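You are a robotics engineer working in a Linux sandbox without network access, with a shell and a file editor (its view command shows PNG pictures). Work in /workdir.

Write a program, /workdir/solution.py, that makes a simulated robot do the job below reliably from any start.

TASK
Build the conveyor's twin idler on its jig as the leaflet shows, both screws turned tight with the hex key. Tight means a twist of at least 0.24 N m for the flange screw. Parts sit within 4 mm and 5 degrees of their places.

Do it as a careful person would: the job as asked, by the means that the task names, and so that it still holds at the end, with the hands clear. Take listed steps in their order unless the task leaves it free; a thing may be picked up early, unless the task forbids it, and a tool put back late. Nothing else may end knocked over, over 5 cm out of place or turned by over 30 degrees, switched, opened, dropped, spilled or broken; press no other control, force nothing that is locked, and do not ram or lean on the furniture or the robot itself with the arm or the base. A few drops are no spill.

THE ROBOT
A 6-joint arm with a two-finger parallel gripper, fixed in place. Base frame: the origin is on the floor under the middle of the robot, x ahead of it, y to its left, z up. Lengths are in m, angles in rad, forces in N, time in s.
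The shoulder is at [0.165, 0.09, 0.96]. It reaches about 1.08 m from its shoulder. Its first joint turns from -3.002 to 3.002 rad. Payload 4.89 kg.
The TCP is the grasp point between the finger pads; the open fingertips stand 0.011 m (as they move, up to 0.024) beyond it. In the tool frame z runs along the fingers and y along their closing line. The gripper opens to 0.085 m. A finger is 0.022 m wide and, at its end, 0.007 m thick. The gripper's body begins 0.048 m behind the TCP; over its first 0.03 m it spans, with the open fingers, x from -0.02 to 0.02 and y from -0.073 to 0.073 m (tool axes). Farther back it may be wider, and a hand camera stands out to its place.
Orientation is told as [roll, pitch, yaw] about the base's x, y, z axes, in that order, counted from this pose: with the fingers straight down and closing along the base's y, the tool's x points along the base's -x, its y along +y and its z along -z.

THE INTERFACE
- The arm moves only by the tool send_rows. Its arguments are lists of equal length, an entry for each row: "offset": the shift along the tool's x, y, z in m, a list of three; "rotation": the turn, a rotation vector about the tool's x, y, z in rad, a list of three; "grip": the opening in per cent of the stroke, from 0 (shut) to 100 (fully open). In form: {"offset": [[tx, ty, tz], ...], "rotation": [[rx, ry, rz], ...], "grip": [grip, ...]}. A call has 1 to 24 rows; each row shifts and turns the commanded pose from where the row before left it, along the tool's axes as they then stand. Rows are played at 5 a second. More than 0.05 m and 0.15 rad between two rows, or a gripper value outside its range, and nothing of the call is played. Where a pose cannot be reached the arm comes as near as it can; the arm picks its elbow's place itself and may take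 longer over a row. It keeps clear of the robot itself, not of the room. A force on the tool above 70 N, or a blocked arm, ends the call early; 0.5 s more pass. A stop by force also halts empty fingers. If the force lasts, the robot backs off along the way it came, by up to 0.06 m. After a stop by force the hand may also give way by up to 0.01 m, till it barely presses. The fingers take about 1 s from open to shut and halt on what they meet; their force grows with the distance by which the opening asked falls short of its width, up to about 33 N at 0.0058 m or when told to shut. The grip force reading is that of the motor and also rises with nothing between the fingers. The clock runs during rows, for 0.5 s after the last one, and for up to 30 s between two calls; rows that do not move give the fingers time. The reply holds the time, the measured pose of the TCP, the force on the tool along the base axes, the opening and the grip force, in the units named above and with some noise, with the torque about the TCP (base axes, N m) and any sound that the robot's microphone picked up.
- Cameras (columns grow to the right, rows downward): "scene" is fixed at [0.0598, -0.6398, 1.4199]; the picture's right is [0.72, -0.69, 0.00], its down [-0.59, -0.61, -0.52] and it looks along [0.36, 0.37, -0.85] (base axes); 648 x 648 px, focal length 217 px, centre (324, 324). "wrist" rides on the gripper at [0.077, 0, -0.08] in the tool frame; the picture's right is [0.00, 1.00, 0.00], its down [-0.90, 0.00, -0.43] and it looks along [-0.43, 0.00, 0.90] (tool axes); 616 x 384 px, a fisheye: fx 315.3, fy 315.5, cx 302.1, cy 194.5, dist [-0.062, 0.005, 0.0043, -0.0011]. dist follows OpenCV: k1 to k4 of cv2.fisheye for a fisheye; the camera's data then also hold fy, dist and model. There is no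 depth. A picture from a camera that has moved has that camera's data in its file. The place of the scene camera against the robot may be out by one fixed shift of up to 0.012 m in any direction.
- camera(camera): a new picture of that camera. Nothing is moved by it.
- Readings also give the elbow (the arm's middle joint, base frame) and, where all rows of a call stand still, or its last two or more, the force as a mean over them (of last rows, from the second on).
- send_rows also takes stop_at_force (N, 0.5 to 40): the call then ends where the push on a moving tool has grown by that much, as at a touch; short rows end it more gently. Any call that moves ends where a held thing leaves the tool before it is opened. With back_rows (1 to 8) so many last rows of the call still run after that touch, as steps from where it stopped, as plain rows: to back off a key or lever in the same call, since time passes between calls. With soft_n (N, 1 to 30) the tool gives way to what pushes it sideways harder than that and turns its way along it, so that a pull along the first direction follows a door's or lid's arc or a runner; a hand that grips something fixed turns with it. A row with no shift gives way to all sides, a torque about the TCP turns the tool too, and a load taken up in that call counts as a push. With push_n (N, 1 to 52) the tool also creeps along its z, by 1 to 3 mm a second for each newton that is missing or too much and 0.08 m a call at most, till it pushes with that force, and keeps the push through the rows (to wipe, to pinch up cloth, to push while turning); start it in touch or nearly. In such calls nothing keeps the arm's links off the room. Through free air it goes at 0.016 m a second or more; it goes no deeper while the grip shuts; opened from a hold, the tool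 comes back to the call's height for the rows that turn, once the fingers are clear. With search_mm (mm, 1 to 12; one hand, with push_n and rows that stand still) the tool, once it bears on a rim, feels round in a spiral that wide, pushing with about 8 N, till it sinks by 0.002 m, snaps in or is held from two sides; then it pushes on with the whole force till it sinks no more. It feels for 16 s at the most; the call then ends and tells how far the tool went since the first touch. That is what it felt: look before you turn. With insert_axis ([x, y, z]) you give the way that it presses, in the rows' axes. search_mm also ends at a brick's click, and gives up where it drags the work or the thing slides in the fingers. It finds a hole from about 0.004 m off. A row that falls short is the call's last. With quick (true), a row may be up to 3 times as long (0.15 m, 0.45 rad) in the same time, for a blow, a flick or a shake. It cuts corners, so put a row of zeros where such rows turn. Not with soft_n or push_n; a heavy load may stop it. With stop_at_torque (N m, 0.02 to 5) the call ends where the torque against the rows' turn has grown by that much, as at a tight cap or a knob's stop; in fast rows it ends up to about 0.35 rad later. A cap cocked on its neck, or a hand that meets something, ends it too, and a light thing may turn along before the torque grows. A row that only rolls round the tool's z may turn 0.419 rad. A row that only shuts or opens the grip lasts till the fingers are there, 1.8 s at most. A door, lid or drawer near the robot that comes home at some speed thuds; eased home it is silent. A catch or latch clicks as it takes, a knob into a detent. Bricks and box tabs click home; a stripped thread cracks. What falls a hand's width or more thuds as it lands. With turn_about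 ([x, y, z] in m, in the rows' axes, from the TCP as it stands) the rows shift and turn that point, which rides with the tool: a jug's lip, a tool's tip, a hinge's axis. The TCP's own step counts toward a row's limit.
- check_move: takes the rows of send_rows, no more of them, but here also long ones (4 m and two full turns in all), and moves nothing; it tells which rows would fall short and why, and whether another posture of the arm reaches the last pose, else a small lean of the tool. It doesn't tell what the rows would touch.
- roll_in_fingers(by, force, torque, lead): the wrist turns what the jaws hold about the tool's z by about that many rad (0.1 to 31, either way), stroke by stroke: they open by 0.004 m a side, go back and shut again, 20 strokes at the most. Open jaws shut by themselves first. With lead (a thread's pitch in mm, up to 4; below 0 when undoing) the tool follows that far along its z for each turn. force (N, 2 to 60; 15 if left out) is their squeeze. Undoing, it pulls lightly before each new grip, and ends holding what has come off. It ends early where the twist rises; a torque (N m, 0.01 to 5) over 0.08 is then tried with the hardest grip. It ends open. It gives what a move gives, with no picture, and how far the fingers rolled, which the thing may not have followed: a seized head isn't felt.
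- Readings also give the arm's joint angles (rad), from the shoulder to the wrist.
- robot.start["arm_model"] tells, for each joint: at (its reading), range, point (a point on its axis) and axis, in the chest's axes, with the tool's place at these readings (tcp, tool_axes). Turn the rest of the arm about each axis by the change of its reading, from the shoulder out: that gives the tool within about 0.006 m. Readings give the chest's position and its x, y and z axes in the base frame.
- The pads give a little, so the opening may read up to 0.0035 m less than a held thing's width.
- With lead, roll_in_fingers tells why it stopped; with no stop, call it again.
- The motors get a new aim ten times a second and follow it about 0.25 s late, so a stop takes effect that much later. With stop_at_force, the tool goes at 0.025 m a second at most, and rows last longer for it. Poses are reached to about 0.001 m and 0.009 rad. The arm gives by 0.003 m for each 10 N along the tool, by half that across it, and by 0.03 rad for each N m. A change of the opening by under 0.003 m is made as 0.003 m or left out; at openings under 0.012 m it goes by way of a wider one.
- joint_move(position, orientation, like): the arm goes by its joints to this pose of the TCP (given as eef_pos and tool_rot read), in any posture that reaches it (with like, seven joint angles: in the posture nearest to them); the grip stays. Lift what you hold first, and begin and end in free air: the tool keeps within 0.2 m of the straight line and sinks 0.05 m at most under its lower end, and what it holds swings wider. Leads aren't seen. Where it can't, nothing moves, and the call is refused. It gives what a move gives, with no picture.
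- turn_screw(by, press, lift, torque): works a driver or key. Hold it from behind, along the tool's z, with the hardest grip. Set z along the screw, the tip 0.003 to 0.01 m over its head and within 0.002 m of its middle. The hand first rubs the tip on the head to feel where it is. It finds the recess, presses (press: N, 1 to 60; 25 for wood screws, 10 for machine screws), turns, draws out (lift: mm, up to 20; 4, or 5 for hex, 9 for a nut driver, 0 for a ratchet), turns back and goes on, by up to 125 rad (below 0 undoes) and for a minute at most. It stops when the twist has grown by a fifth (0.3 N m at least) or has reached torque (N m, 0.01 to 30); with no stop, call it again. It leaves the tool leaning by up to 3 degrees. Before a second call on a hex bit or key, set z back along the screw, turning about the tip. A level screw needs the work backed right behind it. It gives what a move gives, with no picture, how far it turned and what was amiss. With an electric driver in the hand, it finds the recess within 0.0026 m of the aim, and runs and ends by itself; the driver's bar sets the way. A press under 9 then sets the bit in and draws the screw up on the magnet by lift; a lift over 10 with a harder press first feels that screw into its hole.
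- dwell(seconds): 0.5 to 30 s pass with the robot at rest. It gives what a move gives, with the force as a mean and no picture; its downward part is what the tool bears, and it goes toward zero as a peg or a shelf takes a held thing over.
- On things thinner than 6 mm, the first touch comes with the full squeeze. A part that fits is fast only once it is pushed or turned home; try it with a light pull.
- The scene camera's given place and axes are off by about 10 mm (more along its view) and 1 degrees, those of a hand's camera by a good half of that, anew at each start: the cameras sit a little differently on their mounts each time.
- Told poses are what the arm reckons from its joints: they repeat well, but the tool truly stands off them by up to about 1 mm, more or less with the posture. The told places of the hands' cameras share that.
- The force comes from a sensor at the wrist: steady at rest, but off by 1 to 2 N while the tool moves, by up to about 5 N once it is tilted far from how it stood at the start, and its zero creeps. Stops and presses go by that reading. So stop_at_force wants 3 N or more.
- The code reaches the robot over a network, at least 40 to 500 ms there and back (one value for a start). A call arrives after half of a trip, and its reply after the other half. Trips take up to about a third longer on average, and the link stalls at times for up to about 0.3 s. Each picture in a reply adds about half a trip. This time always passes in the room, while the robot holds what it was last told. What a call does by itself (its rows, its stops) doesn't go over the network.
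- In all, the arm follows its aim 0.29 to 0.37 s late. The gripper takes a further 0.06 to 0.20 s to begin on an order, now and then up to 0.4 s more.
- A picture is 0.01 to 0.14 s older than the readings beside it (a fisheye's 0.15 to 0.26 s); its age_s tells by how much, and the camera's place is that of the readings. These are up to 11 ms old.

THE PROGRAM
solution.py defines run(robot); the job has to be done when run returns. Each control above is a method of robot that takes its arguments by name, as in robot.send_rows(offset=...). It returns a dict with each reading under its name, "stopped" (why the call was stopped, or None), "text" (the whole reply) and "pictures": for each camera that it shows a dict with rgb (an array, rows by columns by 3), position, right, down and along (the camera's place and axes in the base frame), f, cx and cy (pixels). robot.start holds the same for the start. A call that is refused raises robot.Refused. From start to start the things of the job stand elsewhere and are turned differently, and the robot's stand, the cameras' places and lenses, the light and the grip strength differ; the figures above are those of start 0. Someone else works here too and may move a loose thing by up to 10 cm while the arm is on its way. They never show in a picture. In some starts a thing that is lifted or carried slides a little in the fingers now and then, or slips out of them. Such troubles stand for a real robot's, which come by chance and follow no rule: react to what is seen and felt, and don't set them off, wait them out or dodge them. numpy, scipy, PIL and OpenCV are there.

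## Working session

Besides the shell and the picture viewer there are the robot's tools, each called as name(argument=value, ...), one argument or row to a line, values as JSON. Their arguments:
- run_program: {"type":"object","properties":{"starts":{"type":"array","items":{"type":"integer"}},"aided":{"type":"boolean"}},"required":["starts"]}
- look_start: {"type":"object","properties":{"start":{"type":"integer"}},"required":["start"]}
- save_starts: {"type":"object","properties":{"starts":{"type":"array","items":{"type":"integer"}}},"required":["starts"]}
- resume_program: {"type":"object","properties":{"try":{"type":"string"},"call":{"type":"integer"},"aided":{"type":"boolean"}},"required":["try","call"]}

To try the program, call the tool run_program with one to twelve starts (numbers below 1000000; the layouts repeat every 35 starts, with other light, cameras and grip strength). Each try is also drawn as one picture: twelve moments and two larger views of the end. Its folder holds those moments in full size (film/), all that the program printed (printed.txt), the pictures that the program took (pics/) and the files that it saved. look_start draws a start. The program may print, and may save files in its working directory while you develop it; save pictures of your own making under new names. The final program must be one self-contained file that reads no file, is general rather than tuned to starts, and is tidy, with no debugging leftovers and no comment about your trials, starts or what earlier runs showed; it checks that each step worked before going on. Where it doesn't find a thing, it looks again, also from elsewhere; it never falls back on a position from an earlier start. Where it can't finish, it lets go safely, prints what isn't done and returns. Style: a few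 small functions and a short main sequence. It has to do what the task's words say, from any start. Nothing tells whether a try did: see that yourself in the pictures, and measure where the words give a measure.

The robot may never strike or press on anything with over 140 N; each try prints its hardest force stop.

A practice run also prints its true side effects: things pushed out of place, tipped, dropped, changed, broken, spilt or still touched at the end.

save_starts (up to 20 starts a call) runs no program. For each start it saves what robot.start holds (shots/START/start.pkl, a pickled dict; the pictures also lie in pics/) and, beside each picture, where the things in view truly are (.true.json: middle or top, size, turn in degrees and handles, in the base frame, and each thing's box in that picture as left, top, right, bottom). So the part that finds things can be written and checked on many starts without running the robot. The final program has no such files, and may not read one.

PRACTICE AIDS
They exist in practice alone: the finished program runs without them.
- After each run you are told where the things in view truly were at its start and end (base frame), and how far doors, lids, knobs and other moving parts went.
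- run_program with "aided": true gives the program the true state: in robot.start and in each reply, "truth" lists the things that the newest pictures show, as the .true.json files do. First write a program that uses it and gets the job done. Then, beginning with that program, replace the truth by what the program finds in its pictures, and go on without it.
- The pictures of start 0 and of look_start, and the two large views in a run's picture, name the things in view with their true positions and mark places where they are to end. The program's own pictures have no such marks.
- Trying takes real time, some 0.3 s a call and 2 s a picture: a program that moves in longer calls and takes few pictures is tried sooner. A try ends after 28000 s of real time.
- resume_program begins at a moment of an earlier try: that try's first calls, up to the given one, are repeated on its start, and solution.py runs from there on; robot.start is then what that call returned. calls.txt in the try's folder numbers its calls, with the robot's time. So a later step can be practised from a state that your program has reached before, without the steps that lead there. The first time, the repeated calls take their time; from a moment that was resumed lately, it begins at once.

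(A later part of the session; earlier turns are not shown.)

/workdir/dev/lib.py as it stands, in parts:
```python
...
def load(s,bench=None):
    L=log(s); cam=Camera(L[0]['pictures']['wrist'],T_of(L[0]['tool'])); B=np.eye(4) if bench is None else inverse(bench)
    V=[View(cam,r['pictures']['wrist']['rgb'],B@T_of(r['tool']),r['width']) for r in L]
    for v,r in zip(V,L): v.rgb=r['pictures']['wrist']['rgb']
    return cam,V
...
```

```bash
cd /workdir && cat src/f_job.py dev/tail.py
```

```text
# ------------------------------------------------------------------------------------- looking round

def find_bench(arm):
    """Looks down from ever farther round the robot till the bench shows."""
    x, y, _ = arm.tool[:3, 3] - arm.shoulder
    for radius, azimuth in product((0.5, 0.6), np.arctan2(y, x) + np.array([0, 0.45, -0.45, 0.9, -0.9, 1.35, -1.35])):
        tool = upright(arm.shoulder + [radius * np.cos(azimuth), radius * np.sin(azimuth), 0.16], azimuth)
        if arm.can_go(tool):
            arm.move(tool)
            bench = sight_bench(arm.look())
            if bench is not None:
                arm.bench = bench
                return
    raise Setback("the jig is nowhere to be seen")


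def view_of(cell, target, spin, least_lean):
    """A view of the target from 0.22 m, leaning no more than the arm's reach asks; None if there is none."""
    arm = cell.arm
    out = unit((target - arm.shoulder) * (1 - UP))
    for aside, lean in product((0, 0.3, 0.6), np.arange(least_lean, 0.9, 0.07)):
        tool = (pose(target, lean * np.cross(out, UP) - aside * out)
                @ upright((0, 0, 0.22), np.arctan2(out[1], out[0]) + spin))
        if cell.has_room([tool], 0.008, STROKE) and arm.can_go(tool):
            cell.travel(tool)
            return arm.look()
    return None


def survey(cell):
    """Takes views of the whole bench, each turned against the one before."""
    cell.arm.opening = STROKE
    rows = ((0.12, -0.25, 1), (-0.02, 0, -1), (-0.16, 0.3, 1))
    stops = [(np.array([x, y, 0]), lean) for y, lean, way in rows for x in np.linspace(-0.35, 0.29, 5)[::way]]
    views = [view_of(cell, target, 0.7 * (-1) ** k, lean) for k, (target, lean) in enumerate(stops)]
    cell.views = [view for view in views if view]


def settle_bench(arm, views):
    """Calibrates the camera on these views and fits the bench frame to them."""
    for reach in (0.008, 0.002):
        calibrated = calibrate(arm.camera, views)
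        fits = [fit(BENCH_EDGES, "tone", views, np.eye(4), reach * np.array([1, 1, 1, 0, 0, 2]), reach) for _ in range(3)]
        change, score = max(fits, key=lambda found: found[1])
        arm.bench = arm.bench @ change
        for view in views:
            view.tool = inverse(change) @ view.tool
    if not calibrated or score < 0.25:
        raise Setback("the views of the bench do not agree")


def take_stock(cell):
    """Finds the leaflet, and the parts that are not on the jig yet."""
    wanted = [kind for kind, _ in stack()]
    for part in cell.standing:
        if part.kind in wanted:
            wanted.remove(part.kind)
    cell.leaflet, cell.loose = find_leaflet(cell.views) or cell.leaflet, []
    cell.loose = find_parts(cell.views, wanted, cell.solids())


# ------------------------------------------------------------------------------------------ handling

def look_again(cell, part):
    """Corrects where the part lies by a close look, and gives the correction."""
    kind, level = part.kind, pose(part.frame[:3, 3])
    spread = [0.003, 0.003, 0, 0, 0, 0.04 * (kind is BLOCK)]
    frame, score = fit(kind.model, kind.layer, [cell.arm.look()], part.frame, spread, 0.003, level)
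    if score < CLOSE:
        raise Setback(f"the {kind.name} is not where it was")
    change, part.frame = frame @ inverse(part.frame), frame
    return change


def look_in_hand(cell):
    """Corrects how the part sits between the fingers by a look."""
    arm, held = cell.arm, cell.held
    view, spread = arm.look(), [0.002, 0.0005, 0.002, 0, 0.07, 0]
    frame, score = fit(held.kind.model, held.kind.layer, [view], view.tool @ held.frame, spread, 0.002,
                       view.tool @ pose(held.middle))


def reach_for(cell, parts):
    """Brings the open fingers over the part that is easiest to take, and gives the grasp."""
    for _ in range(3):
        grasp = cell.plan_grasp(parts)
        if grasp is None:
            break
        cell.arm.opening = grasp.opening
        cell.travel(lifted(grasp))
        if grasp.part.kind.model is None:
            return grasp
        tool = look_again(cell, grasp.part) @ grasp.tool
        if length((tool - grasp.tool)[:3, 3]) < 0.0025:
            return grasp._replace(tool=tool)
    raise Setback("no part to take was found in a place where the hand has room")


def check_hold(cell):
    if cell.arm.reply["width"] < 0.006:
        name, cell.held = cell.held.kind.name, None
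        raise Setback(f"the {name} has slipped out of the fingers")


def pick(cell, parts):
    """Takes one of these parts and lifts it."""
    arm, grasp = cell.arm, reach_for(cell, parts)
    part = grasp.part
    arm.feel(grasp.tool, 0.004)
    if length((arm.tool - grasp.tool)[:3, 3]) > 0.004 or abs(arm.grip(0) - grasp.width + 0.001) > 0.004:
        arm.grip(grasp.opening)
        arm.move(lifted(grasp), 0.01)
        raise Setback(f"the fingers did not get hold of the {part.kind.name}")
    cell.held = Part(part.kind, inverse(grasp.tool) @ part.frame)
    cell.held.frame[[0, 2], 3] = (inverse(arm.tool) @ part.frame)[[0, 2], 3]
    (cell.loose if part in cell.loose else cell.standing).remove(part)
    arm.move(lifted(grasp), 0.01)
    check_hold(cell)


def let_go(cell, frame, among):
    """Opens the fingers, notes where the thing is now, and draws the hand up."""
    arm = cell.arm
    arm.grip(arm.reply["width"] + SLACK)
    part, cell.held = Part(cell.held.kind, frame), None
    among.append(part)
    arm.move(raised(arm.tool, max(LIFT, 0.0)), 0.015)
    return part


def park(cell):
    """Sets the held part down on the bare bench."""
    arm, tool = cell.arm, cell.plan_parking()
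    cell.travel(raised(tool, LIFT))
    check_hold(cell)
    arm.feel(raised(tool, 0.01), 0.005) or arm.feel(raised(tool, -0.008), 0.002, 4)
    return let_go(cell, tool @ cell.held.frame, cell.loose)


def insert(cell, goal, mouth, yaws=None):
    """Lowers the held thing, from over the height `mouth`, till it is at its goal or the hand can go no deeper."""
    arm, kind = cell.arm, cell.held.kind
    yaws = yaws_of(kind.shape[0]) if yaws is None else yaws
    rise = mouth + 0.008 + kind.depth - goal[2, 3]
    for look in (kind.model is not None, False):
        tool, short = cell.plan_placing(goal, yaws)
        cell.travel(raised(tool, rise - short))
        check_hold(cell)
        if look:
            look_in_hand(cell)
    deepest = tool[2, 3] - (0.008 if short < 0.005 else 0.004)
    for _ in range(4):
        arm.feel(raised(arm.tool, deepest - arm.tool[2, 3]), force=10)
        check_hold(cell)
        if arm.tool[2, 3] < tool[2, 3] + 0.003:
            return
        arm.search()
    raise Setback(f"the {kind.name} does not go into its place")


# ------------------------------------------------------------------------------------------- the job

def stack():
    """What the leaflet puts on the jig's shafts, in its order, each with its place."""
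    height = SEAT
    for kind in (BLOCK, PULLEY, SHORT, PULLEY, LONG, PULLEY, BLOCK):
        height += kind.height
        for x in (0,) if kind is BLOCK else SHAFTS:
            yield kind, pose((x, 0, height))


def clear_jig(cell):
    """Moves loose parts out of the way of the stack."""
    zone = Solid(np.eye(4), box(SHAFTS, (0, 0), (SEAT - 0.002, 1)), 0.025)
    while in_way := [part for part in cell.loose if not are_clear(apply(part.frame, part.kind.points), 0, [zone])]:
        pick(cell, in_way)
        park(cell)


def is_square(held):
    return tilt_of(held.frame) < SQUARE and abs(held.frame[0, 3]) + abs(held.frame[1, 3]) < 0.015


def stack_part(cell, kind, goal):
    clear_jig(cell)
    pick(cell, [part for part in cell.loose if part.kind is kind])
    if not is_square(cell.held):
        pick(cell, [park(cell)])
    insert(cell, goal, SHAFT_TOP)
    let_go(cell, goal, cell.standing)


def start_screw(cell, screw, x):
    """Sets the screw into the shaft and starts its thread with the fingers."""
    arm, goal = cell.arm, pose((x, 0, SHAFT_TOP + 0.015))
    pick(cell, [screw])
    insert(cell, goal, SHAFT_TOP)
    arm.reply = arm.robot.roll_in_fingers(by=8, force=15, torque=0.05, lead=1.25)
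    let_go(cell, goal, cell.standing)


def twist(arm):
    """The torque with which the work resists the tool's turn, read at rest."""
    arm.reply = arm.robot.dwell(seconds=0.5)
    return arm.reply["torque"][2]


def tighten(cell, x):
    """Runs the screw down with the key, stroke by stroke, and then pulls it tight."""
    arm = cell.arm
    over = pose((x, 0, SHAFT_TOP + 0.02 + KEY.depth)) @ inverse(cell.held.frame)
    over = over @ pose(turn=(-2.9 - arm.posture(over).roll) * UP)
    cell.travel(over)
    idle = twist(arm)
    for _ in range(12):
        arm.feel(raised(over, -0.022), 0.002, 4)
        if arm.roll(5.236, push_n=6, stop_at_torque=0.12):
            break
        arm.move(raised(arm.tool, 0.009))
        arm.roll(-5.236)
        arm.move(raised(over, arm.tool[2, 3] - over[2, 3]))
    arm.roll(-0.15)
    while abs(twist(arm) - idle) < 0.45 and arm.posture(arm.tool).roll < 3.0:
        arm.roll(0.04)
    arm.roll(-0.1)
    arm.move(raised(arm.tool, 0.02), 0.005)


def recover(cell):
    """Frees the hand and looks the bench over afresh."""
    arm = cell.arm
    if arm.reply["width"] < 0.006:
        cell.held = None
    arm.move(backed(arm.tool, 0.16), 0.01)
    if cell.held:
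        park(cell)
    survey(cell)
    take_stock(cell)


def persist(cell, step, *arguments):
    """Does a step; after a setback it recovers and tries again."""
    for attempt in range(5):
        try:
            if attempt:
                recover(cell)
            return step(cell, *arguments)
        except Setback as setback:
            print(f"Setback: {setback}")
    raise Setback("too many setbacks")


def build(cell):
    find_bench(cell.arm)
    survey(cell)
    settle_bench(cell.arm, cell.views)
    take_stock(cell)
    for kind, goal in stack():
        persist(cell, stack_part, kind, goal)
    for screw, x in zip(cell.screws, SHAFTS):
        start_screw(cell, screw, x)
    pick(cell, [cell.key])
    for x in SHAFTS:
        tighten(cell, x)
    insert(cell, cell.key.frame, 0.036, [0])
    let_go(cell, cell.key.frame, cell.standing)
    pick(cell, [cell.pin])
    goal = pose((0, 0, SHAFT_TOP - 0.001 + PIN.height))
    insert(cell, goal, SHAFT_TOP)
    let_go(cell, goal, cell.standing)
    cell.arm.move(raised(cell.arm.tool, 0.08))


def run(robot):
    cell = Cell(Arm(robot))
    try:
        build(cell)
    except Setback as setback:
        print(f"Not finished: {setback}")


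# ---- development logging (not part of the final program)
import pickle as _pickle, traceback as _tb
_LOG = []; _EV = open("events.txt", "w"); _S = {"cell": None, "pics": 0, "depth": 0, "truth": None}
def _ev(*a):
    c = _S["cell"]; print(f"{c.arm.reply['clock'] if c else 0:7.1f} #{len([1 for x in _LOG if x[0]=='call'])}", " " * _S["depth"], *a, file=_EV, flush=True)
class _Robot:
    def __init__(s, r): s._r = r; s.start = r.start
    def __getattr__(s, n):
        f = getattr(s._r, n)
        def g(**k):
            r = f(**k)
            if n == "camera": _S["pics"] += 1; _S["truth"] = r.get("truth")
            keep = {q: r.get(q) for q in ("clock", "eef_pos", "tool_rot", "wrist_force", "mean force", "torque", "width", "stopped", "sound")}
            if n not in ("send_rows", "camera", "dwell"): keep["text"] = r["text"]
            c = _S["cell"]
            if c and c.held and r.get("truth") and r.get("eef_pos") is not None:
                nm = {"pulley": "belt pulley", "hex key": "t-handle hex key"}.get(c.held.kind.name, c.held.kind.name)
                T = pose(r["eef_pos"], Rotation.from_euler("xyz", r["tool_rot"]).as_rotvec()) @ FINGERS_DOWN
                ts = [(apply(inverse(T), np.array([t["centre"]]))[0], t) for t in r["truth"] if t["name"] == nm]
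                if ts:
                    p, t = min(ts, key=lambda x: length(x[0])); keep["inhand"] = (nm, p, t["tilt"], t["yaw"], T)
                    e = p - (c.held.frame[:3, 3] - c.held.frame[:3, 2] * c.held.kind.depth / 2); k0 = _S.get("slide")
                    if k0 is None or k0[0] is not c.held or length(e - k0[1]) > 0.0016 or abs(t["tilt"] - k0[2]) > 2:
                        _ev("   TRUE in hand err", _mm(e), "tilt", t["tilt"], f"(thought {np.degrees(tilt_of(inverse(c.arm.bench) @ T @ c.held.frame)):.0f})", "z", round(1000 * (r["eef_pos"][2] - 0.72))); _S["slide"] = (c.held, e, t["tilt"])
            _LOG.append(("call", n, {q: v for q, v in k.items() if q not in ("offset", "rotation", "grip")}, keep))
            if r.get("sound"): _ev("SOUND", r["sound"])
            if n in ("roll_in_fingers", "turn_screw") or "search_mm" in k: _ev(n, (r["stopped"] or "")[:90] if n == "send_rows" else [l for l in r["text"].split("\n") if not l.startswith(("chest", "elbow", "joint", "clock", "eef", "tool", "wrist", "mean", "torque", "grip"))])
            return r
        return g
def _mm(v): return np.round(1000 * np.asarray(v), 1)
def _state():
    a = _S["cell"].arm
    return f"tcp{_mm(a.tool[:3, 3])} F{a.reply['wrist_force']} w{1000 * a.reply['width']:.1f}"
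def _wrap(name, before=None, after=None):
    f = globals()[name]
    def g(*a, **k):
        _ev(name, before(*a, **k) if before else ""); _S["depth"] += 1
        try: r = f(*a, **k)
        except Exception as e:
            _ev("!!", repr(e), _state()); raise
        finally: _S["depth"] -= 1
        if after: _ev(" ->", after(r, *a))
        return r
    globals()[name] = g
_fit = fit
def fit(model, layer, views, frame, spread, blur=0.002, axes=None):
    r = _fit(model, layer, views, frame, spread, blur, axes)
    c = _S["cell"]
    if len(views) == 1 and model is not BENCH_EDGES and axes is not None:
        kind = [k.name for k in globals().values() if isinstance(k, Kind) and k.model is model]
        _LOG.append(("fit", dict(kind=kind[0] if kind else "", held=bool(c.held), pic=_S["pics"], tool=views[0].tool, width=c.arm.reply["width"], guess=frame, frame=r[0], score=r[1], truth=_S["truth"], bench=c.arm.bench, mount=c.arm.camera.mount)))
        d = inverse(views[0].tool) @ r[0]; g = inverse(views[0].tool) @ frame
        _ev(f"fit pic{_S['pics']} score {r[1]:.2f} shift{_mm((d - g)[:3, 3])} tilt {np.degrees(tilt_of(g)):.0f}>{np.degrees(tilt_of(d)):.0f}")
    return r
def _g(r, *a):
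    H = inverse(r.tool) @ r.part.frame
    return f"{r.part.kind.name} at {_mm(r.part.middle)} tilt {np.degrees(tilt_of(r.part.frame)):.0f} pitch {np.degrees(tilt_of(H)):.0f} slack {1000 * (r.opening - r.width):.0f} w {1000 * r.width:.0f}"
_wrap("reach_for", None, _g); _wrap("pick", None, lambda *a: _state()); _wrap("park"); _wrap("survey"); _wrap("tighten", None, lambda *a: _state())
_wrap("insert", lambda c, goal, *a: f"{c.held.kind.name} {_mm(goal[:3, 3])}", lambda r, c, goal, *a: f"off {_mm((c.arm.tool @ c.held.frame - goal)[:3, 3])} " + _state())
_wrap("take_stock", None, lambda r, c: " ".join(f"{p.kind.name[:3]}{_mm(p.middle).round().astype(int)}{p.score:.2f}" for p in c.loose))
_insert = insert
def insert(c, goal, mouth, yaws=None):
    if c.held.kind.model is None:
        v = c.arm.look(); _LOG.append(("kit", dict(kind=c.held.kind.name, pic=_S["pics"], tool=v.tool, width=c.arm.reply["width"], guess=v.tool @ c.held.frame, truth=_S["truth"], bench=c.arm.bench, mount=c.arm.camera.mount)))
    _insert(c, goal, mouth, yaws)
_search, _roll, _twist = Arm.search, Arm.roll, twist
def _s(s): _ev("SEARCH from", _state()); _search(s); _ev("  to", _state())
def _r(s, angle, *a, **k):
    r = _roll(s, angle, *a, **k)
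    if k: _ev("stroke", r, f"roll {s.posture(s.tool).roll:.2f}", s.reply["torque"], _state())
    return r
def twist(arm):
    r = _twist(arm); _ev("twist", r); return r
Arm.search, Arm.roll = _s, _r
_Cell = Cell
def Cell(arm):
    _S["cell"] = _Cell(arm); return _S["cell"]
_run = run
def run(robot):
    r = _Robot(robot)
    try: _run(r)
    except Exception: _ev(_tb.format_exc()); raise
    finally:
        _ev("END"); _LOG.append(("end", _S["cell"].arm.bench, _S["cell"].arm.camera.mount, robot.camera(camera="scene").get("truth"), robot.camera(camera="wrist").get("truth")))
        _pickle.dump(_LOG, open("log.pkl", "wb"))
```

```bash
cd /workdir && cat src/b_see.py src/c_bench.py
```

```text
# ------------------------------------------------------------------------------------------ seeing

class Camera:
    """The hand camera: its lens, and its mount in the tool frame."""

    def __init__(self, picture, tool):
        self.focal = np.array([picture["f"], picture["fy"]])
        self.centre = np.array([picture["cx"], picture["cy"]])
        self.dist = np.array(picture["dist"], float)
        told = np.eye(4)
        told[:3] = np.transpose([picture[name] for name in ("right", "down", "along", "position")])
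        self.mount = inverse(tool) @ told

    def pixels(self, points):
        radius = np.hypot(points[..., 0], points[..., 1]) + 1e-9
        angle = np.minimum(np.arctan2(radius, points[..., 2]), 1.5)
        bent = angle * np.polyval(np.r_[self.dist[::-1], 1].astype(points.dtype), angle * angle)
        return (points[..., :2] * (bent / radius)[..., None] * self.focal + self.centre).astype(np.float32)

    def rays(self, pixels):
        plane = ((np.reshape(pixels, (-1, 1, 2)) - self.centre) / self.focal).astype(float)
        plane = cv2.fisheye.undistortPoints(plane, np.eye(3), self.dist)[:, 0]
        return unit(np.c_[plane, np.ones(len(plane))])


class View:
    """A picture as layers of tone and colour; they are NaN where the fingers or the lens rim hide the room."""

    def __init__(self, camera, rgb, tool, width):
        self.camera, self.tool = camera, tool
        rows, columns = np.indices(rgb.shape[:2])
        hidden = (np.hypot(columns - camera.centre[0], rows - camera.centre[1]) > camera.focal[0]).astype(np.uint8)
        for corners in finger_boxes(width):
            outline = camera.pixels(apply(inverse(camera.mount), box_points(corners, 0.005)))
            cv2.fillConvexPoly(hidden, cv2.convexHull(outline.astype(np.int32)), 1)
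        red, green, blue = np.where(hidden > 0, np.nan, np.moveaxis(rgb, 2, 0)).astype(np.float32)
        grey = (red + green + blue) / 3
        self.layers = {"tone": grey / np.nanpercentile(grey, 70),
                       "blue": (blue - red) / (grey + 30),
                       "yellow": (np.minimum(red, green) - blue - abs(red - green)) / (grey + 30),
                       "orange": (red - green) / (grey + 30) * (green > blue + 10)}

    @property
    def frame(self):
        return self.tool @ self.camera.mount

    def pixels(self, points):
        return self.camera.pixels(apply(inverse(self.frame).astype(np.float32), points.astype(np.float32)))

    def rays(self, pixels):
        return self.camera.rays(pixels) @ self.frame[:3, :3].T

    def sample(self, layer, points):
        """The layer's values at a two-dimensional array of points."""
        return cv2.remap(self.layers[layer], self.pixels(points), None, cv2.INTER_LINEAR, borderValue=np.nan)

    def worth(self, points):
        """How well the view shows level faces at these points: near and from above is best."""
        sight = self.frame[:3, 3] - points
        return (sight[..., 2] / length(sight)) ** 2 * (0.3 / length(sight)) ** 2


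def level_grid(height, spacing):
    """Points over the working area of the bench, at one height."""
    x, y = np.meshgrid(np.arange(-0.5, 0.38, spacing), np.arange(-0.33, 0.23, spacing))
    return np.stack([x, y, np.full_like(x, height)], -1)


def meet(origins, directions, groups, weights):
    """The point where each group of rays meets, and by how much each ray misses it, as an angle."""
    across = np.eye(3) - directions[:, :, None] * directions[:, None]
    matrix, vector = np.zeros((groups.max() + 1, 3, 3)), np.zeros((groups.max() + 1, 3, 1))
    np.add.at(matrix, groups, across * weights[:, None, None])
    np.add.at(vector, groups, across @ origins[:, :, None] * weights[:, None, None])
    points = np.linalg.solve(matrix + 1e-12 * np.eye(3), vector)[..., 0]
    return points, (across @ unit(points[groups] - origins)[:, :, None])[..., 0]


def track_corners(views):
    """Corners on the bench as (view, pixel) lists, each followed through several views."""
    spacing = 0.0008
    grid = level_grid(0.008, spacing)
    maps, masks, tracks = [], [], []
    for view in views:
        tone = view.sample("tone", grid)
        masks.append(cv2.erode((np.isfinite(tone) & (view.worth(grid) > 0.25)).astype(np.uint8), np.ones((21, 21))))
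        tone = np.log(np.nan_to_num(tone, nan=1) + 0.15)
        maps.append(np.clip(128 + 130 * (tone - cv2.GaussianBlur(tone, (0, 0), 9)), 0, 255).astype(np.uint8))
    for i in range(len(views)):
        corners = cv2.goodFeaturesToTrack(maps[i], 60, 0.03, 12, mask=masks[i] * (grid[..., 1] > -0.16), blockSize=7)
        if corners is None:
            continue
        found = [[] for _ in corners]
        for j, view in enumerate(views):
            there, ok, change = cv2.calcOpticalFlowPyrLK(maps[i], maps[j], corners, None, winSize=(17, 17), maxLevel=2)
            back = cv2.calcOpticalFlowPyrLK(maps[j], maps[i], there, None, winSize=(17, 17), maxLevel=2)[0]
            clear = cv2.remap(masks[j], there, None, cv2.INTER_NEAREST)
            pixels = view.pixels(grid[0, 0] + spacing * np.c_[there[:, 0], np.zeros(len(there))])
            for k in np.flatnonzero((ok > 0) & (clear > 0) & (change < 14) & (length(back - corners) < 0.5)):
                found[k].append((j, pixels[k]))
        tracks += [track for track in found if len(track) >= 3]
    return tracks


def calibrate(camera, views):
    """Corrects the camera's mount so that the views agree on the corners that they share."""
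    tracks = track_corners(views)
    if len(tracks) < 30:
        return False
    groups = np.array([k for k, track in enumerate(tracks) for _ in track])
    tools = np.array([views[j].tool for track in tracks for j, _ in track])
    rays = camera.rays([pixel for track in tracks for _, pixel in track])

    def misses(change, weights):
        frames = tools @ (camera.mount @ pose(change[:3], change[3:]))
        return meet(frames[:, :3, 3], (frames[:, :3, :3] @ rays[:, :, None])[..., 0], groups, weights)[1]

    change, weights = np.zeros(6), np.ones(len(groups))
    for tolerance in np.geomspace(0.01, 0.0012, 8):
        weights = 1 / (1 + (length(misses(change, weights)) / tolerance) ** 2)
        change = least_squares(lambda c: (misses(c, weights) * np.sqrt(weights)[:, None]).ravel(), change,
                               x_scale=0.005, gtol=1e-14, max_nfev=3).x
    camera.mount = camera.mount @ pose(change[:3], change[3:])
    return np.median(length(misses(np.zeros(6), weights))) < 0.003


def circle(radius, x=0.0, y=0.0, count=24):
    """An outline: rows of a point's x and y and of its outward normal."""
    angles = np.linspace(0, 2 * np.pi, count, endpoint=False)
    normals = np.c_[np.cos(angles), np.sin(angles)]
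    return np.c_[radius * normals + [x, y], normals]


def rectangle(corners, count=16):
    middle, half = corners[:, :2].mean(0), (corners[1, :2] - corners[0, :2]) / 2
    along = np.linspace(-0.9, 0.9, count)[:, None]
    return np.vstack([np.c_[middle + half * (normal + along * normal[::-1]), np.tile(normal, (count, 1))]
                      for normal in np.array([[1, 0], [0, 1], [-1, 0], [0, -1]])])


def edges(outline, z, near, far):
    """An outline at height z, with the step in the picture that is expected inwards across it.

    The step is given for the side that faces the camera and for the side that faces away.
    """
    zero = np.zeros(len(outline))
    return np.c_[outline[:, :2], zero + z, outline[:, 2:], zero, zero + near, zero + far]


def silhouette(outline, bottom, top, step):
    return np.vstack([edges(outline, bottom, step, 0), edges(outline, top, 0, step)])


def match(model, layer, views, frames, blur):
    """How well the views show the model's edges at each of these poses, from -1 to 1."""
    total, weight = 0.0, 1e-9
    points, normals = apply(frames, model[:, :3]), model[:, 3:6] @ np.swapaxes(frames[:, :3, :3], 1, 2)
    for view in views:
        facing = (unit(view.frame[:3, 3] - points.mean(0)) * normals.mean(0)).sum(-1)
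        expected = model[:, 7] + (model[:, 6] - model[:, 7]) * np.clip(0.5 + 4 * facing, 0, 1)
        step = view.sample(layer, points - blur * normals) - view.sample(layer, points + blur * normals)
        expected = expected * view.worth(points.mean(0)) * (np.isfinite(step).mean(0) > 0.5)
        total += np.nan_to_num(step / (0.15 + abs(step))) @ expected
        weight += abs(expected).sum()
    return total / weight


def fit(model, layer, views, frame, spread, blur=0.002, axes=None):
    """The pose near `frame` at which the model matches best, and that match.

    `spread` tells how far to search along and round the axes of the frame, or of the pose `axes`.
    """
    axes = frame if axes is None else axes
    rest, mean, covariance = inverse(axes) @ frame, np.zeros(6), np.diag(np.square(spread))
    for blur in np.geomspace(blur, 0.0009, 14):
        steps = RANDOM.multivariate_normal(mean, covariance, 100)
        scores = match(model, layer, views, axes @ pose(steps[:, :3], steps[:, 3:]) @ rest, blur)
        best = steps[np.argsort(-scores)[:14]]
        covariance = 0.25 * covariance + 0.75 * (best - mean).T @ (best - mean) / len(best)
        mean = best.mean(0)
    frame = axes @ pose(mean[:3], mean[3:]) @ rest
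    return frame, match(model, layer, views, frame[None], 0.0013)[0]

# ------------------------------------------------------------------------------- the bench and its parts

SHAFTS = (-0.036, 0.036)
SEAT, SHAFT_TOP = 0.018, 0.115
SCREW_TOPS = np.array([[-0.14, 0.12, 0.044], [-0.18, 0.12, 0.044]])  # screws, key and pin stand in holders
KEY_TOP = np.array([-0.23, 0.12, 0.109])
PIN_TOP = np.array([0.115, 0.135, 0.108])
PLATES = [slab((-0.2595, -0.1105), (0.096, 0.144), (0, 0.006)),
          slab((-0.299, -0.101), (-0.0665, 0.0665), (0, 0.006)),
          slab((0.0995, 0.2805), (-0.1005, 0.1005), (0, 0.006)),
          slab((-0.0755, 0.0755), (-0.046, 0.046), (0, 0.006)),
          slab((-0.0555, 0.0555), (-0.02, 0.02), (0.006, SEAT))]
FIXTURES = [slab((-2, 2), (-2, 2), (-1, 0)), *PLATES,
            slab((-0.246, -0.124), (0.108, 0.132), (0, 0.036)),
            cylinder(0.014, (0, 0.025), *PIN_TOP[:2]),
            cylinder(0.005, (0, 0.013), -0.277, -0.034),
            *[cylinder(0.005, (0, 0.013), x, y) for x in (0.13, 0.19, 0.25) for y in (-0.07, 0, 0.07)],
            *[slab((x, x + 0.006), (-0.055, 0.055), (0, 0.014)) for x in (-0.211, -0.171)],
            *[cylinder(0.007, (0, SHAFT_TOP), x) for x in SHAFTS]]
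BENCH_EDGES = np.vstack([silhouette(rectangle(plate.corners), *plate.corners[:, 2], -1) for plate in PLATES])
CARD = pose(turn=(-1.103, 0, 0))  # the slope of the leaflet's face


@dataclass(eq=False)
class Kind:
    """A kind of thing, with its frame in the middle of its top face. It is best held by the first of its solids."""
    name: str
    shape: list
    model: np.ndarray = None  # its edges, and the layer of a view that shows them
    layer: str = "tone"

    def __post_init__(self):
        self.height = -self.shape[0].corners[0, 2]
        self.depth = -min(solid.corners[0, 2] for solid in self.shape)
        self.points = np.vstack([box_points(solid.corners, 0.01) + solid.rounding * way
                                 for solid in self.shape for way in (RING if solid.rounding else RING[:1])])


@dataclass(eq=False)
class Part:
    kind: Kind
    frame: np.ndarray
    score: float = 1.0

    @property
    def solids(self):
        return [solid._replace(frame=self.frame) for solid in self.kind.shape]

    @property
    def middle(self):
        return self.frame[:3, 3] - self.frame[:3, 2] * self.kind.height / 2


def block_edges():
    lobes = np.vstack([circle(0.0208, x) for x in SHAFTS])
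    lobes = lobes[(abs(lobes[:, 0]) > 0.036) | (abs(lobes[:, 1]) > 0.013)]
    waist = rectangle(box((-0.016, 0.016), (-0.0112, 0.0112), (0, 0)), 5)
    races = [edges(circle(0.0164, x), 0, -1, -1) for x in SHAFTS]
    return np.vstack([silhouette(np.vstack([lobes, waist[waist[:, 2] == 0]]), -0.0125, -0.0005, 1), *races])


def white_ring_edges(bore, rim, far_step):
    return np.vstack([edges(circle(bore), 0, -1, 0), edges(circle(bore), -0.0015, 0, -1),
                      edges(circle(rim), -0.001, 1, far_step)])


BLOCK = Kind("bearing block",
             [slab(SHAFTS, (-0.011, 0.011), (-0.014, 0)), *[cylinder(0.021, (-0.014, 0), x) for x in SHAFTS]],
             block_edges(), "blue")
PULLEY = Kind("pulley", [cylinder(0.0175, (-0.013, 0))],
              np.vstack([white_ring_edges(0.0081, 0.0166, 0.5), edges(circle(0.0166), -0.011, 0.4, 0)]))
LONG = Kind("long spacer", [cylinder(0.012, (-0.02, 0))], white_ring_edges(0.0075, 0.0119, 1))
SHORT = Kind("short spacer", [cylinder(0.012, (-0.009, 0))],
             np.vstack([silhouette(circle(0.0121), -0.008, -0.0005, -1), edges(circle(0.007), -0.0075, 0, 0.7)]))
SCREW = Kind("flange screw",
             [cylinder(0.006, (-0.006, 0)), cylinder(0.0105, (-0.008, -0.006)), cylinder(0.004, (-0.02, -0.008))])
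KEY = Kind("hex key", [slab((-0.035, 0.035), (-0.008, 0.008), (-0.016, 0)), cylinder(0.003, (-0.105, -0.016))])
PIN = Kind("guard pin", [cylinder(0.009, (-0.016, 0)), cylinder(0.004, (-0.108, -0.016))])
SEEN, CLOSE = 0.42, 0.25  # the matches that count as seeing a part, in the survey and in one close look


def patches(view, layer):
    """The rays to the largest patches of a colour, each as long as it takes to sink by 1 m."""
    mask = cv2.morphologyEx((np.nan_to_num(view.layers[layer]) > 0.4).astype(np.uint8), cv2.MORPH_OPEN, np.ones((3, 3)))
    _, _, sizes, middles = cv2.connectedComponentsWithStats(mask)
    rays = [view.rays(middles[i])[0] for i in 1 + np.argsort(-sizes[1:, cv2.CC_STAT_AREA])[:4]]
    return [ray / -ray[2] for ray in rays if ray[2] < -0.2]


def sight_bench(view):
    """The bench's pose, roughly, from the pin's yellow knob and the key's orange handle; None if it is not in view."""
    fits = []
    for knob, handle in product(patches(view, "yellow"), patches(view, "orange")):
        depth = length(PIN_TOP - KEY_TOP) / length(knob - handle)
        if 0.15 < depth < 0.8:
            turn = swing(PIN_TOP - KEY_TOP, knob - handle)[2] * UP
            guess = pose(view.frame[:3, 3] + depth * knob, turn) @ pose(0.005 * UP - PIN_TOP)
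            fits.append(fit(BENCH_EDGES, "tone", [view], guess, [0.005, 0.005, 0.005, 0, 0, 0.02], 0.004))
    frame, score = max(fits, key=lambda found: found[1], default=(None, 0))
    return frame if score > 0.25 else None


def best_views(views, point, count=6):
    worths = [view.worth(point) * np.isfinite(view.sample("tone", point + 0.02 * RING[None])).mean() ** 3 for view in views]
    return [views[i] for i in np.argsort(worths)[::-1][:count] if worths[i] > 0.15 * max(worths)]


def blended(views, layer, height, spacing=0.0015):
    """The bench from straight above, for what lies at this height."""
    grid = level_grid(height, spacing)
    values = np.array([view.sample(layer, grid) for view in views])
    weights = np.array([view.worth(grid) ** 2 for view in views]) * np.isfinite(values)
    return grid, ((np.nan_to_num(values) * weights).sum(0) / (weights.sum(0) + 1e-9)).astype(np.float32)


def peaks(response, least):
    rows, columns = np.nonzero((response > least) & (response >= cv2.dilate(response, np.ones((11, 11)))))
    return sorted(zip(rows, columns), key=lambda at: -response[at])


def ring_guesses(views):
    """Where something round is darker than all that is about it: a bore, or a black spacer."""
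    for kinds, heights, inner, outer, count in (((PULLEY, LONG), (0.014, 0.02, 0.026, 0.033), 3, 6.7, 40),
                                                ((SHORT,), (0.006, 0.012, 0.02), 6, 11, 12)):
        grids, responses = [], []
        for height in heights:
            grid, tone = blended(views, "tone", height)
            tone = np.log(cv2.GaussianBlur(tone, (0, 0), 0.8) + 0.1)
            steps = [np.roll(tone, np.rint(outer * way).astype(int), (0, 1))
                     - np.roll(tone, np.rint(inner * way).astype(int), (0, 1)) for way in circle(1, count=12)[:, :2]]
            grids.append(grid)
            responses.append(np.sort(steps, 0)[:6].mean(0))
        level = np.argmax(responses, 0)
        for at in peaks(np.max(responses, 0), 0.06)[:count]:
            yield from ((kind, pose(grids[level[at]][at])) for kind in kinds)


def block_guesses(views):
    grid, blue = blended(views, "blue", 0.016)
    x, y = np.meshgrid(*[np.arange(-44, 45) * 0.0015] * 2)
    angles, responses = np.linspace(0, np.pi, 24, endpoint=False), []
    for angle in angles:
        along, across = abs(x * np.cos(angle) + y * np.sin(angle)), abs(y * np.cos(angle) - x * np.sin(angle))
        off_axis = np.hypot(along - SHAFTS[1], across)
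        outside = np.minimum(off_axis - 0.021, np.maximum(along - SHAFTS[1], across - 0.011))
        body = (outside < 0) & (off_axis > 0.015)
        rest = (outside < 0.008) & ~body
        responses.append(cv2.filter2D(blue, -1, body / body.sum() - rest / rest.sum()))
    for at in peaks(np.max(responses, 0), 0.15)[:10]:
        yield BLOCK, pose(grid[at], angles[np.argmax([response[at] for response in responses])] * UP)


def locate(kind, views, guess):
    """The part of this kind that matches best near the guess. It is taken to lie flat unless it clearly leans."""
    views, spin = best_views(views, guess[:3, 3]), 0.08 * (kind is BLOCK)
    leaning, score = fit(kind.model, kind.layer, views, guess, [0.002, 0.002, 0.004, 0.15, 0.15, spin], 0.0025)
    if score < SEEN:
        return Part(kind, leaning, score)
    level = pose(leaning[:3, 3], swing(leaning[:3, 2], UP)) @ pose(turn=turn_of(leaning))
    level, level_score = fit(kind.model, kind.layer, views, level, [0.001, 0.001, 0.002, 0, 0, spin / 4], 0.0013)
    return Part(kind, level, level_score) if level_score > score - 0.02 else Part(kind, leaning, score)


def find_leaflet(views):
    """The leaflet as a list of solids: its face and all that is behind it."""
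    outline = rectangle(box((-0.21, 0.21), (-0.2, 0), (0, 0)))
    model = edges(outline[outline[:, 3] >= 0], 0, 1, 1)
    feet = [pose((x, -0.19, 0)) for x in np.arange(-0.12, 0.13, 0.03)]
    fits = [fit(model, "tone", views, foot @ CARD, [0.015, 0.02, 0, 0, 0, 0.12], 0.008, foot) for foot in feet]
    face, score = max(fits, key=lambda found: found[1])
    return [Solid(face, box((-0.214, 0.214), (-0.305, 0.03), (-0.14, 0.008)))] if score > SEEN else []


def find_parts(views, wanted, known):
    """The best matches for the wanted kinds of part that lie in no known solid and not in each other."""
    def is_free(point, radius):
        return are_clear(point, radius, known + [solid for part in parts for solid in part.solids])

    parts, wanted = [], list(wanted)
    for guesses in (block_guesses, ring_guesses):
        found = [locate(kind, views, guess) for kind, guess in guesses(views)
                 if kind in wanted and is_free(guess[:3, 3], -0.008)]
        for part in sorted(found, key=lambda part: -part.score):
            if part.kind in wanted and part.score > SEEN and is_free(part.middle, 0.002):
                parts.append(part)
                wanted.remove(part.kind)
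    return parts
```

```bash
cd /workdir && cat dev/lib.py dev/runlib.py dev/t_fit.py dev/t_plan.py dev/mk.sh; ls runs/019_start0 runs/019_start0/film | head -40
```

```text
import sys,glob; sys.path.insert(0,'/workdir/dev')
for f in sorted(glob.glob('/workdir/src/*.py')): exec(compile(open(f).read(),f,'exec'))
from data import *
import time
def T_of(pR):
    T=np.eye(4); T[:3,3],T[:3,:3]=pR; return T
def true_bench(s):
    O,a,_=station(s); return pose([*O,0.72],a*UP)
def load(s,bench=None):
    L=log(s); cam=Camera(L[0]['pictures']['wrist'],T_of(L[0]['tool'])); B=np.eye(4) if bench is None else inverse(bench)
    V=[View(cam,r['pictures']['wrist']['rgb'],B@T_of(r['tool']),r['width']) for r in L]
    for v,r in zip(V,L): v.rgb=r['pictures']['wrist']['rgb']
    return cam,V
def save(fn,im): cv2.imwrite('/workdir/pics/'+fn,np.ascontiguousarray(im[...,::-1]))
def sheet(ims,fn,c=3):
    h=max(i.shape[0] for i in ims); w=max(i.shape[1] for i in ims); r=(len(ims)+c-1)//c; A=np.zeros((h*r,w*c,3),np.uint8)
    for i,x in enumerate(ims): A[i//c*h:i//c*h+x.shape[0],i%c*w:i%c*w+x.shape[1]]=x
    save(fn,A)
def overlay(v,pts,centre,half,k,col=(255,0,0)):
    u0,v0=np.round(v.pixels(np.array([centre]))[0]).astype(int)-half
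    im=cv2.warpAffine(v.rgb,np.array([[k,0,-k*u0],[0,k,-k*v0]],float),(2*half*k,2*half*k),flags=cv2.INTER_CUBIC)
    for u in (v.pixels(pts)-[u0,v0])*k:
        if abs(u).max()<5000: cv2.circle(im,(int(round(u[0])),int(round(u[1]))),1,col,-1)
    return im
def loadc(s,fitted=False):
    m,F=pickle.load(open(f'/workdir/cache/cal{s}.pkl','rb')); B=true_bench(s)@(F if fitted else np.eye(4))
    cam,V=load(s,B); cam.mount=m; return cam,V[2:]
KINDS={k.name:k for k in (BLOCK,PULLEY,LONG,SHORT)}
class Fake:
    def __init__(s,st): s.start=pickle.load(open(f'/workdir/shots/{st}/start.pkl','rb'))
def fake_cell(s):
    arm=Arm(Fake(s)); arm.bench=true_bench(s); a=station(s)[1]
    arm.can_go=lambda *T: all(wrap(arm.posture(t).heading+a)>-1.93 for t in T)
    c=Cell(arm); foot,P=pickle.load(open(f'/workdir/cache/parts{s}.pkl','rb'))
    c.leaflet=[Solid(foot@CARD, box((-0.214, 0.214), (-0.305, 0.03), (-0.14, 0.008)))]; c.loose=[Part(KINDS[n],F,sc) for n,F,sc in P]; return c
from lib import *
import os
from PIL import Image
KINDS.update({k.name:k for k in (SCREW,KEY,PIN)})
TN={'pulley':'belt pulley','hex key':'t-handle hex key'}
def rundir(n,s): return glob.glob(f'/workdir/runs/{int(n):03d}_start{s}')[0]
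def runlog(d): return pickle.load(open(d+'/log.pkl','rb'))
def picfile(d,n):
    F=sorted(glob.glob(d+'/pics/*_wrist.png'),key=lambda f:int(os.path.basename(f).split('_')[0])); return F[n]
def view_of_fit(d,f):
    fn=picfile(d,f['pic']); J=json.load(open(fn[:-4]+'.json')); rgb=np.array(Image.open(fn).convert('RGB'))
    cam=Camera(J,np.eye(4)); cam.mount=f['mount']; v=View(cam,rgb,f['tool'],f['width']); v.rgb=rgb; return v
def true_of(f,frame=None):
    k=KINDS[f['kind']]; mid=Part(k,f['guess'] if frame is None else frame).middle
    T=[(apply(inverse(f['bench']),np.array([t['centre']]))[0],t) for t in f['truth'] or [] if t['name']==TN.get(k.name,k.name)]
    return min(T,key=lambda t:length(t[0]-mid),default=(None,None))
def show_fit(d,f,half=75,k=3):
    v=view_of_fit(d,f); K=KINDS[f['kind']]
    return overlay(v,apply(f['frame'],K.model[:,:3]),Part(K,f['guess']).middle,half,k)
from runlib import *
d=rundir(*sys.argv[1:3]); ims=[]
for x in runlog(d):
    if x[0]=='fit' and (len(sys.argv)==3 or str(x[1]['pic']) in sys.argv[3:]):
        f=x[1]; c,t=true_of(f); K=KINDS[f['kind']]; R=f['tool'][:3,:3]
        if c is not None: print(f['pic'],f['kind'],f['held'],round(f['score'],2),'guess err',((Part(K,f['guess']).middle-c)@R*1000).round(1),'fit err',((Part(K,f['frame']).middle-c)@R*1000).round(1),t['tilt'])
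        ims.append(show_fit(d,f))
sheet(ims[:12],'look.png',4 if len(ims)>6 else 3)
from lib import *
for s in range(int(sys.argv[1]),35,2):
    c=fake_cell(s); t0=time.time(); out=[]
    for p in c.loose:
        if length(np.maximum(abs(p.middle[:2])-[0.036,0],0))<0.09 and not are_clear(apply(p.frame,p.kind.points),0,[Solid(np.eye(4),box(SHAFTS,(0,0),(0.017,0.2)),0.024)]): out.append('ZONE-'+p.kind.name[:5])
    for k in [BLOCK,PULLEY,PULLEY,SHORT,SHORT,PULLEY,PULLEY,LONG,LONG,PULLEY,PULLEY,BLOCK]:
        g=c.plan_grasp([p for p in c.loose if p.kind is k])
        if g is None:
            p=[p for p in c.loose if p.kind is k][0]; d=p.middle-c.arm.shoulder
            out.append(f'NONE {k.name[:5]} {p.middle.round(3)} t{np.degrees(tilt_of(p.frame)):.0f} r{np.hypot(*d[:2]):.2f} y{np.degrees(np.arccos(abs(unit(d[:2])@p.frame[:2,0]))):.0f}'); c.loose.remove(p); continue
        H=inverse(g.tool)@g.part.frame; pitch=np.degrees(tilt_of(H)); sl=round((g.opening-g.width)*1000)
        tips=apply(inverse(H),np.array([[x,0,tip_reach(g.width)] for x in (-0.011,0.011)])); gap=(tips[:,2].min()+k.height)*1000
        if pitch>10 or sl<12 or gap>3 or g.width>0.04: out.append(f'{k.name[:3]}{"-LOBE"*int(g.width>0.04)}:p{pitch:.0f}s{sl}g{gap:.0f}')
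        c.loose.remove(g.part)
    print(s,f'{time.time()-t0:.0f}s',' '.join(out),flush=True)
#!/bin/bash
cd /workdir; cat src/*.py > solution.py; [ "$1" = dev ] && cat dev/tail.py >> solution.py; python -m pyflakes solution.py 2>/dev/null | head; python -c "import ast;ast.parse(open('solution.py').read())"; wc -l solution.py
runs/019_start0:
calls.txt
events.txt
film
film.png
log.pkl
pics
printed.txt
solution.py

runs/019_start0/film:
00_0s.png
01_22s.png
02_45s.png
03_64s.png
04_107s.png
05_141s.png
06_178s.png
07_233s.png
08_292s.png
09_344s.png
10_427s.png
11_479s.png
```

```bash
cd /workdir && head -30 runs/019_start0/events.txt | cut -c1-260; head -c 1500 runs/019_start0/calls.txt; python - <<'E'
import json
for t in json.load(open('/workdir/shots/0/pics/000_scene.true.json'))[:30]: print(t)
E
```

```text
    2.1 #3  survey 
   74.8 #62  take_stock 
   74.8 #62   -> bea[-106   47   13]0.75 bea[-280 -110    9]0.74 lon[333  31  11]0.81 lon[ -79 -136   10]0.78 pul[295 152   7]0.77 pul[-70 122   7]0.76 pul[150 -23  12]0.74 sho[150 -99  10]0.68 pul[323 -29   7]0.68 sho[67 84  4]0.67 pul[   0 -117    6]0.66 pul
   74.8 #62  pick 
   74.8 #62   reach_for 
  104.5 #64    !! Setback('the arm was stopped: stopped in row 9: the force on the tool passed its limit at 88 N (the readings are from after the stop); the commanded pose is now the measured one') tcp[-14.2   8.9  99.6] F[2.4, -1.8, -0.7] w38.9
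  104.5 #64   !! Setback('the arm was stopped: stopped in row 9: the force on the tool passed its limit at 88 N (the readings are from after the stop); the commanded pose is now the measured one') tcp[-14.2   8.9  99.6] F[2.4, -1.8, -0.7] w38.9
  108.1 #66  survey 
  184.0 #129  take_stock 
  184.0 #129   -> bea[-106   47   13]0.75 bea[-280 -110   10]0.75 lon[333  31  10]0.80 pul[295 152   7]0.78 lon[ -79 -136   10]0.78 pul[-70 122   6]0.77 pul[150 -23  12]0.75 pul[323 -29   7]0.70 sho[150 -99  10]0.68 sho[67 84  4]0.66 pul[   0 -117    6]0.66 pu
  184.0 #129  pick 
  184.0 #129   reach_for 
  198.9 #131    !! Setback('the arm was stopped: stopped in row 9: the force on the tool passed its limit at 87 N (the readings are from after the stop); the commanded pose is now the measured one') tcp[-14.3   9.7 103.6] F[3.1, -3.4, 0.3] w38.4
  198.9 #131   !! Setback('the arm was stopped: stopped in row 9: the force on the tool passed its limit at 87 N (the readings are from after the stop); the commanded pose is now the measured one') tcp[-14.3   9.7 103.6] F[3.1, -3.4, 0.3] w38.4
  202.3 #133  survey 
  276.4 #193  take_stock 
  276.4 #193   -> bea[-106   47   13]0.75 bea[-280 -110    9]0.75 lon[333  31  10]0.80 pul[295 152   7]0.78 lon[ -78 -136   10]0.77 pul[-70 122   7]0.76 pul[150 -23  12]0.74 sho[150 -99  10]0.68 pul[324 -29   7]0.68 sho[67 84  4]0.67 pul[   0 -117    7]0.66 pu
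  276.4 #193  pick 
  276.4 #193   reach_for 
  291.8 #195    !! Setback('the arm was stopped: stopped in row 9: the force on the tool passed its limit at 88 N (the readings are from after the stop); the commanded pose is now the measured one') tcp[-12.8  11.  102.3] F[3.4, -4.4, 0.3] w39.1
  291.8 #195   !! Setback('the arm was stopped: stopped in row 9: the force on the tool passed its limit at 88 N (the readings are from after the stop); the commanded pose is now the measured one') tcp[-12.8  11.  102.3] F[3.4, -4.4, 0.3] w39.1
  295.2 #197  survey 
  370.4 #258  take_stock 
  370.4 #258   -> bea[-106   47   13]0.75 bea[-280 -110    9]0.75 lon[333  31  10]0.80 pul[295 152   6]0.78 lon[ -79 -136   10]0.77 pul[-70 122   7]0.77 pul[150 -23  12]0.74 pul[324 -29   6]0.69 sho[150 -99  10]0.68 sho[67 84  4]0.67 pul[   0 -117    7]0.66 pu
  370.4 #258  pick 
  370.4 #258   reach_for 
  385.6 #260    !! Setback('the arm was stopped: stopped in row 9: the force on the tool passed its limit at 89 N (the readings are from after the stop); the commanded pose is now the measured one') tcp[-12.7  10.6 102.3] F[3.3, -3.6, 0.7] w38.4
  385.6 #260   !! Setback('the arm was stopped: stopped in row 9: the force on the tool passed its limit at 89 N (the readings are from after the stop); the commanded pose is now the measured one') tcp[-12.7  10.6 102.3] F[3.3, -3.6, 0.7] w38.4
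  389.0 #262  survey 
  462.5 #323  take_stock 
1 0.1 s check_move
2 2.1 s send_rows
3 2.3 s camera
4 2.7 s check_move
5 6.7 s send_rows
6 7.9 s send_rows
7 8.2 s camera
8 8.5 s check_move
9 11.1 s send_rows
10 12.3 s send_rows
11 12.5 s camera
12 12.8 s check_move
13 16.3 s send_rows
14 17.4 s send_rows
15 17.6 s camera
16 18.0 s check_move
17 20.8 s send_rows
18 22.0 s send_rows
19 22.2 s camera
20 22.5 s check_move
21 25.9 s send_rows
22 27.1 s send_rows
23 27.3 s camera
24 27.6 s check_move
25 30.9 s send_rows
26 31.1 s camera
27 31.4 s check_move
28 34.4 s send_rows
29 35.6 s send_rows
30 35.8 s camera
31 36.2 s check_move
32 39.6 s send_rows
33 40.8 s send_rows
34 41.0 s camera
35 41.3 s check_move
36 44.1 s send_rows
37 45.3 s send_rows
38 45.5 s camera
39 45.8 s check_move
40 49.2 s send_rows
41 50.5 s send_rows
42 50.6 s camera
43 51.0 s check_move
44 54.2 s send_rows
45 55.4 s send_rows
46 55.6 s camera
47 55.9 s check_move
48 58.7 s send_rows
49 59.9 s send_rows
50 60.1 s camera
51 60.5 s check_move
52 64.0 s send_rows
53 65.2 s send_rows
54 65.4 s camera
55 65.7 s check_move
56 68.6 s send_rows
57 69.8 s send_rows
58 70.0 s camera
59 70.4 s check_move
60 73.6 s send_rows
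61 74.8 s send_rows
62 75.0 s camera
63 101.4 s check_move
64 104.5 s send_rows
65 106.9 s send_rows
66 108.1 s send_rows
67 108.3 s check_move
68 111.0 s send_rows
69 112.2 s send_rows
70 112.4 s camera
71 112.7 s check_move
72 115.5 s send_rows
73 116.7 s send_rows
74 117.9 s send_rows
75 118.1 s camera
76 118.4 s check_move
77 121.9 s send_rTraceback (most recent call last):
  File "<stdin>", line 2, in <module>
KeyError: slice(None, 30, None)
```

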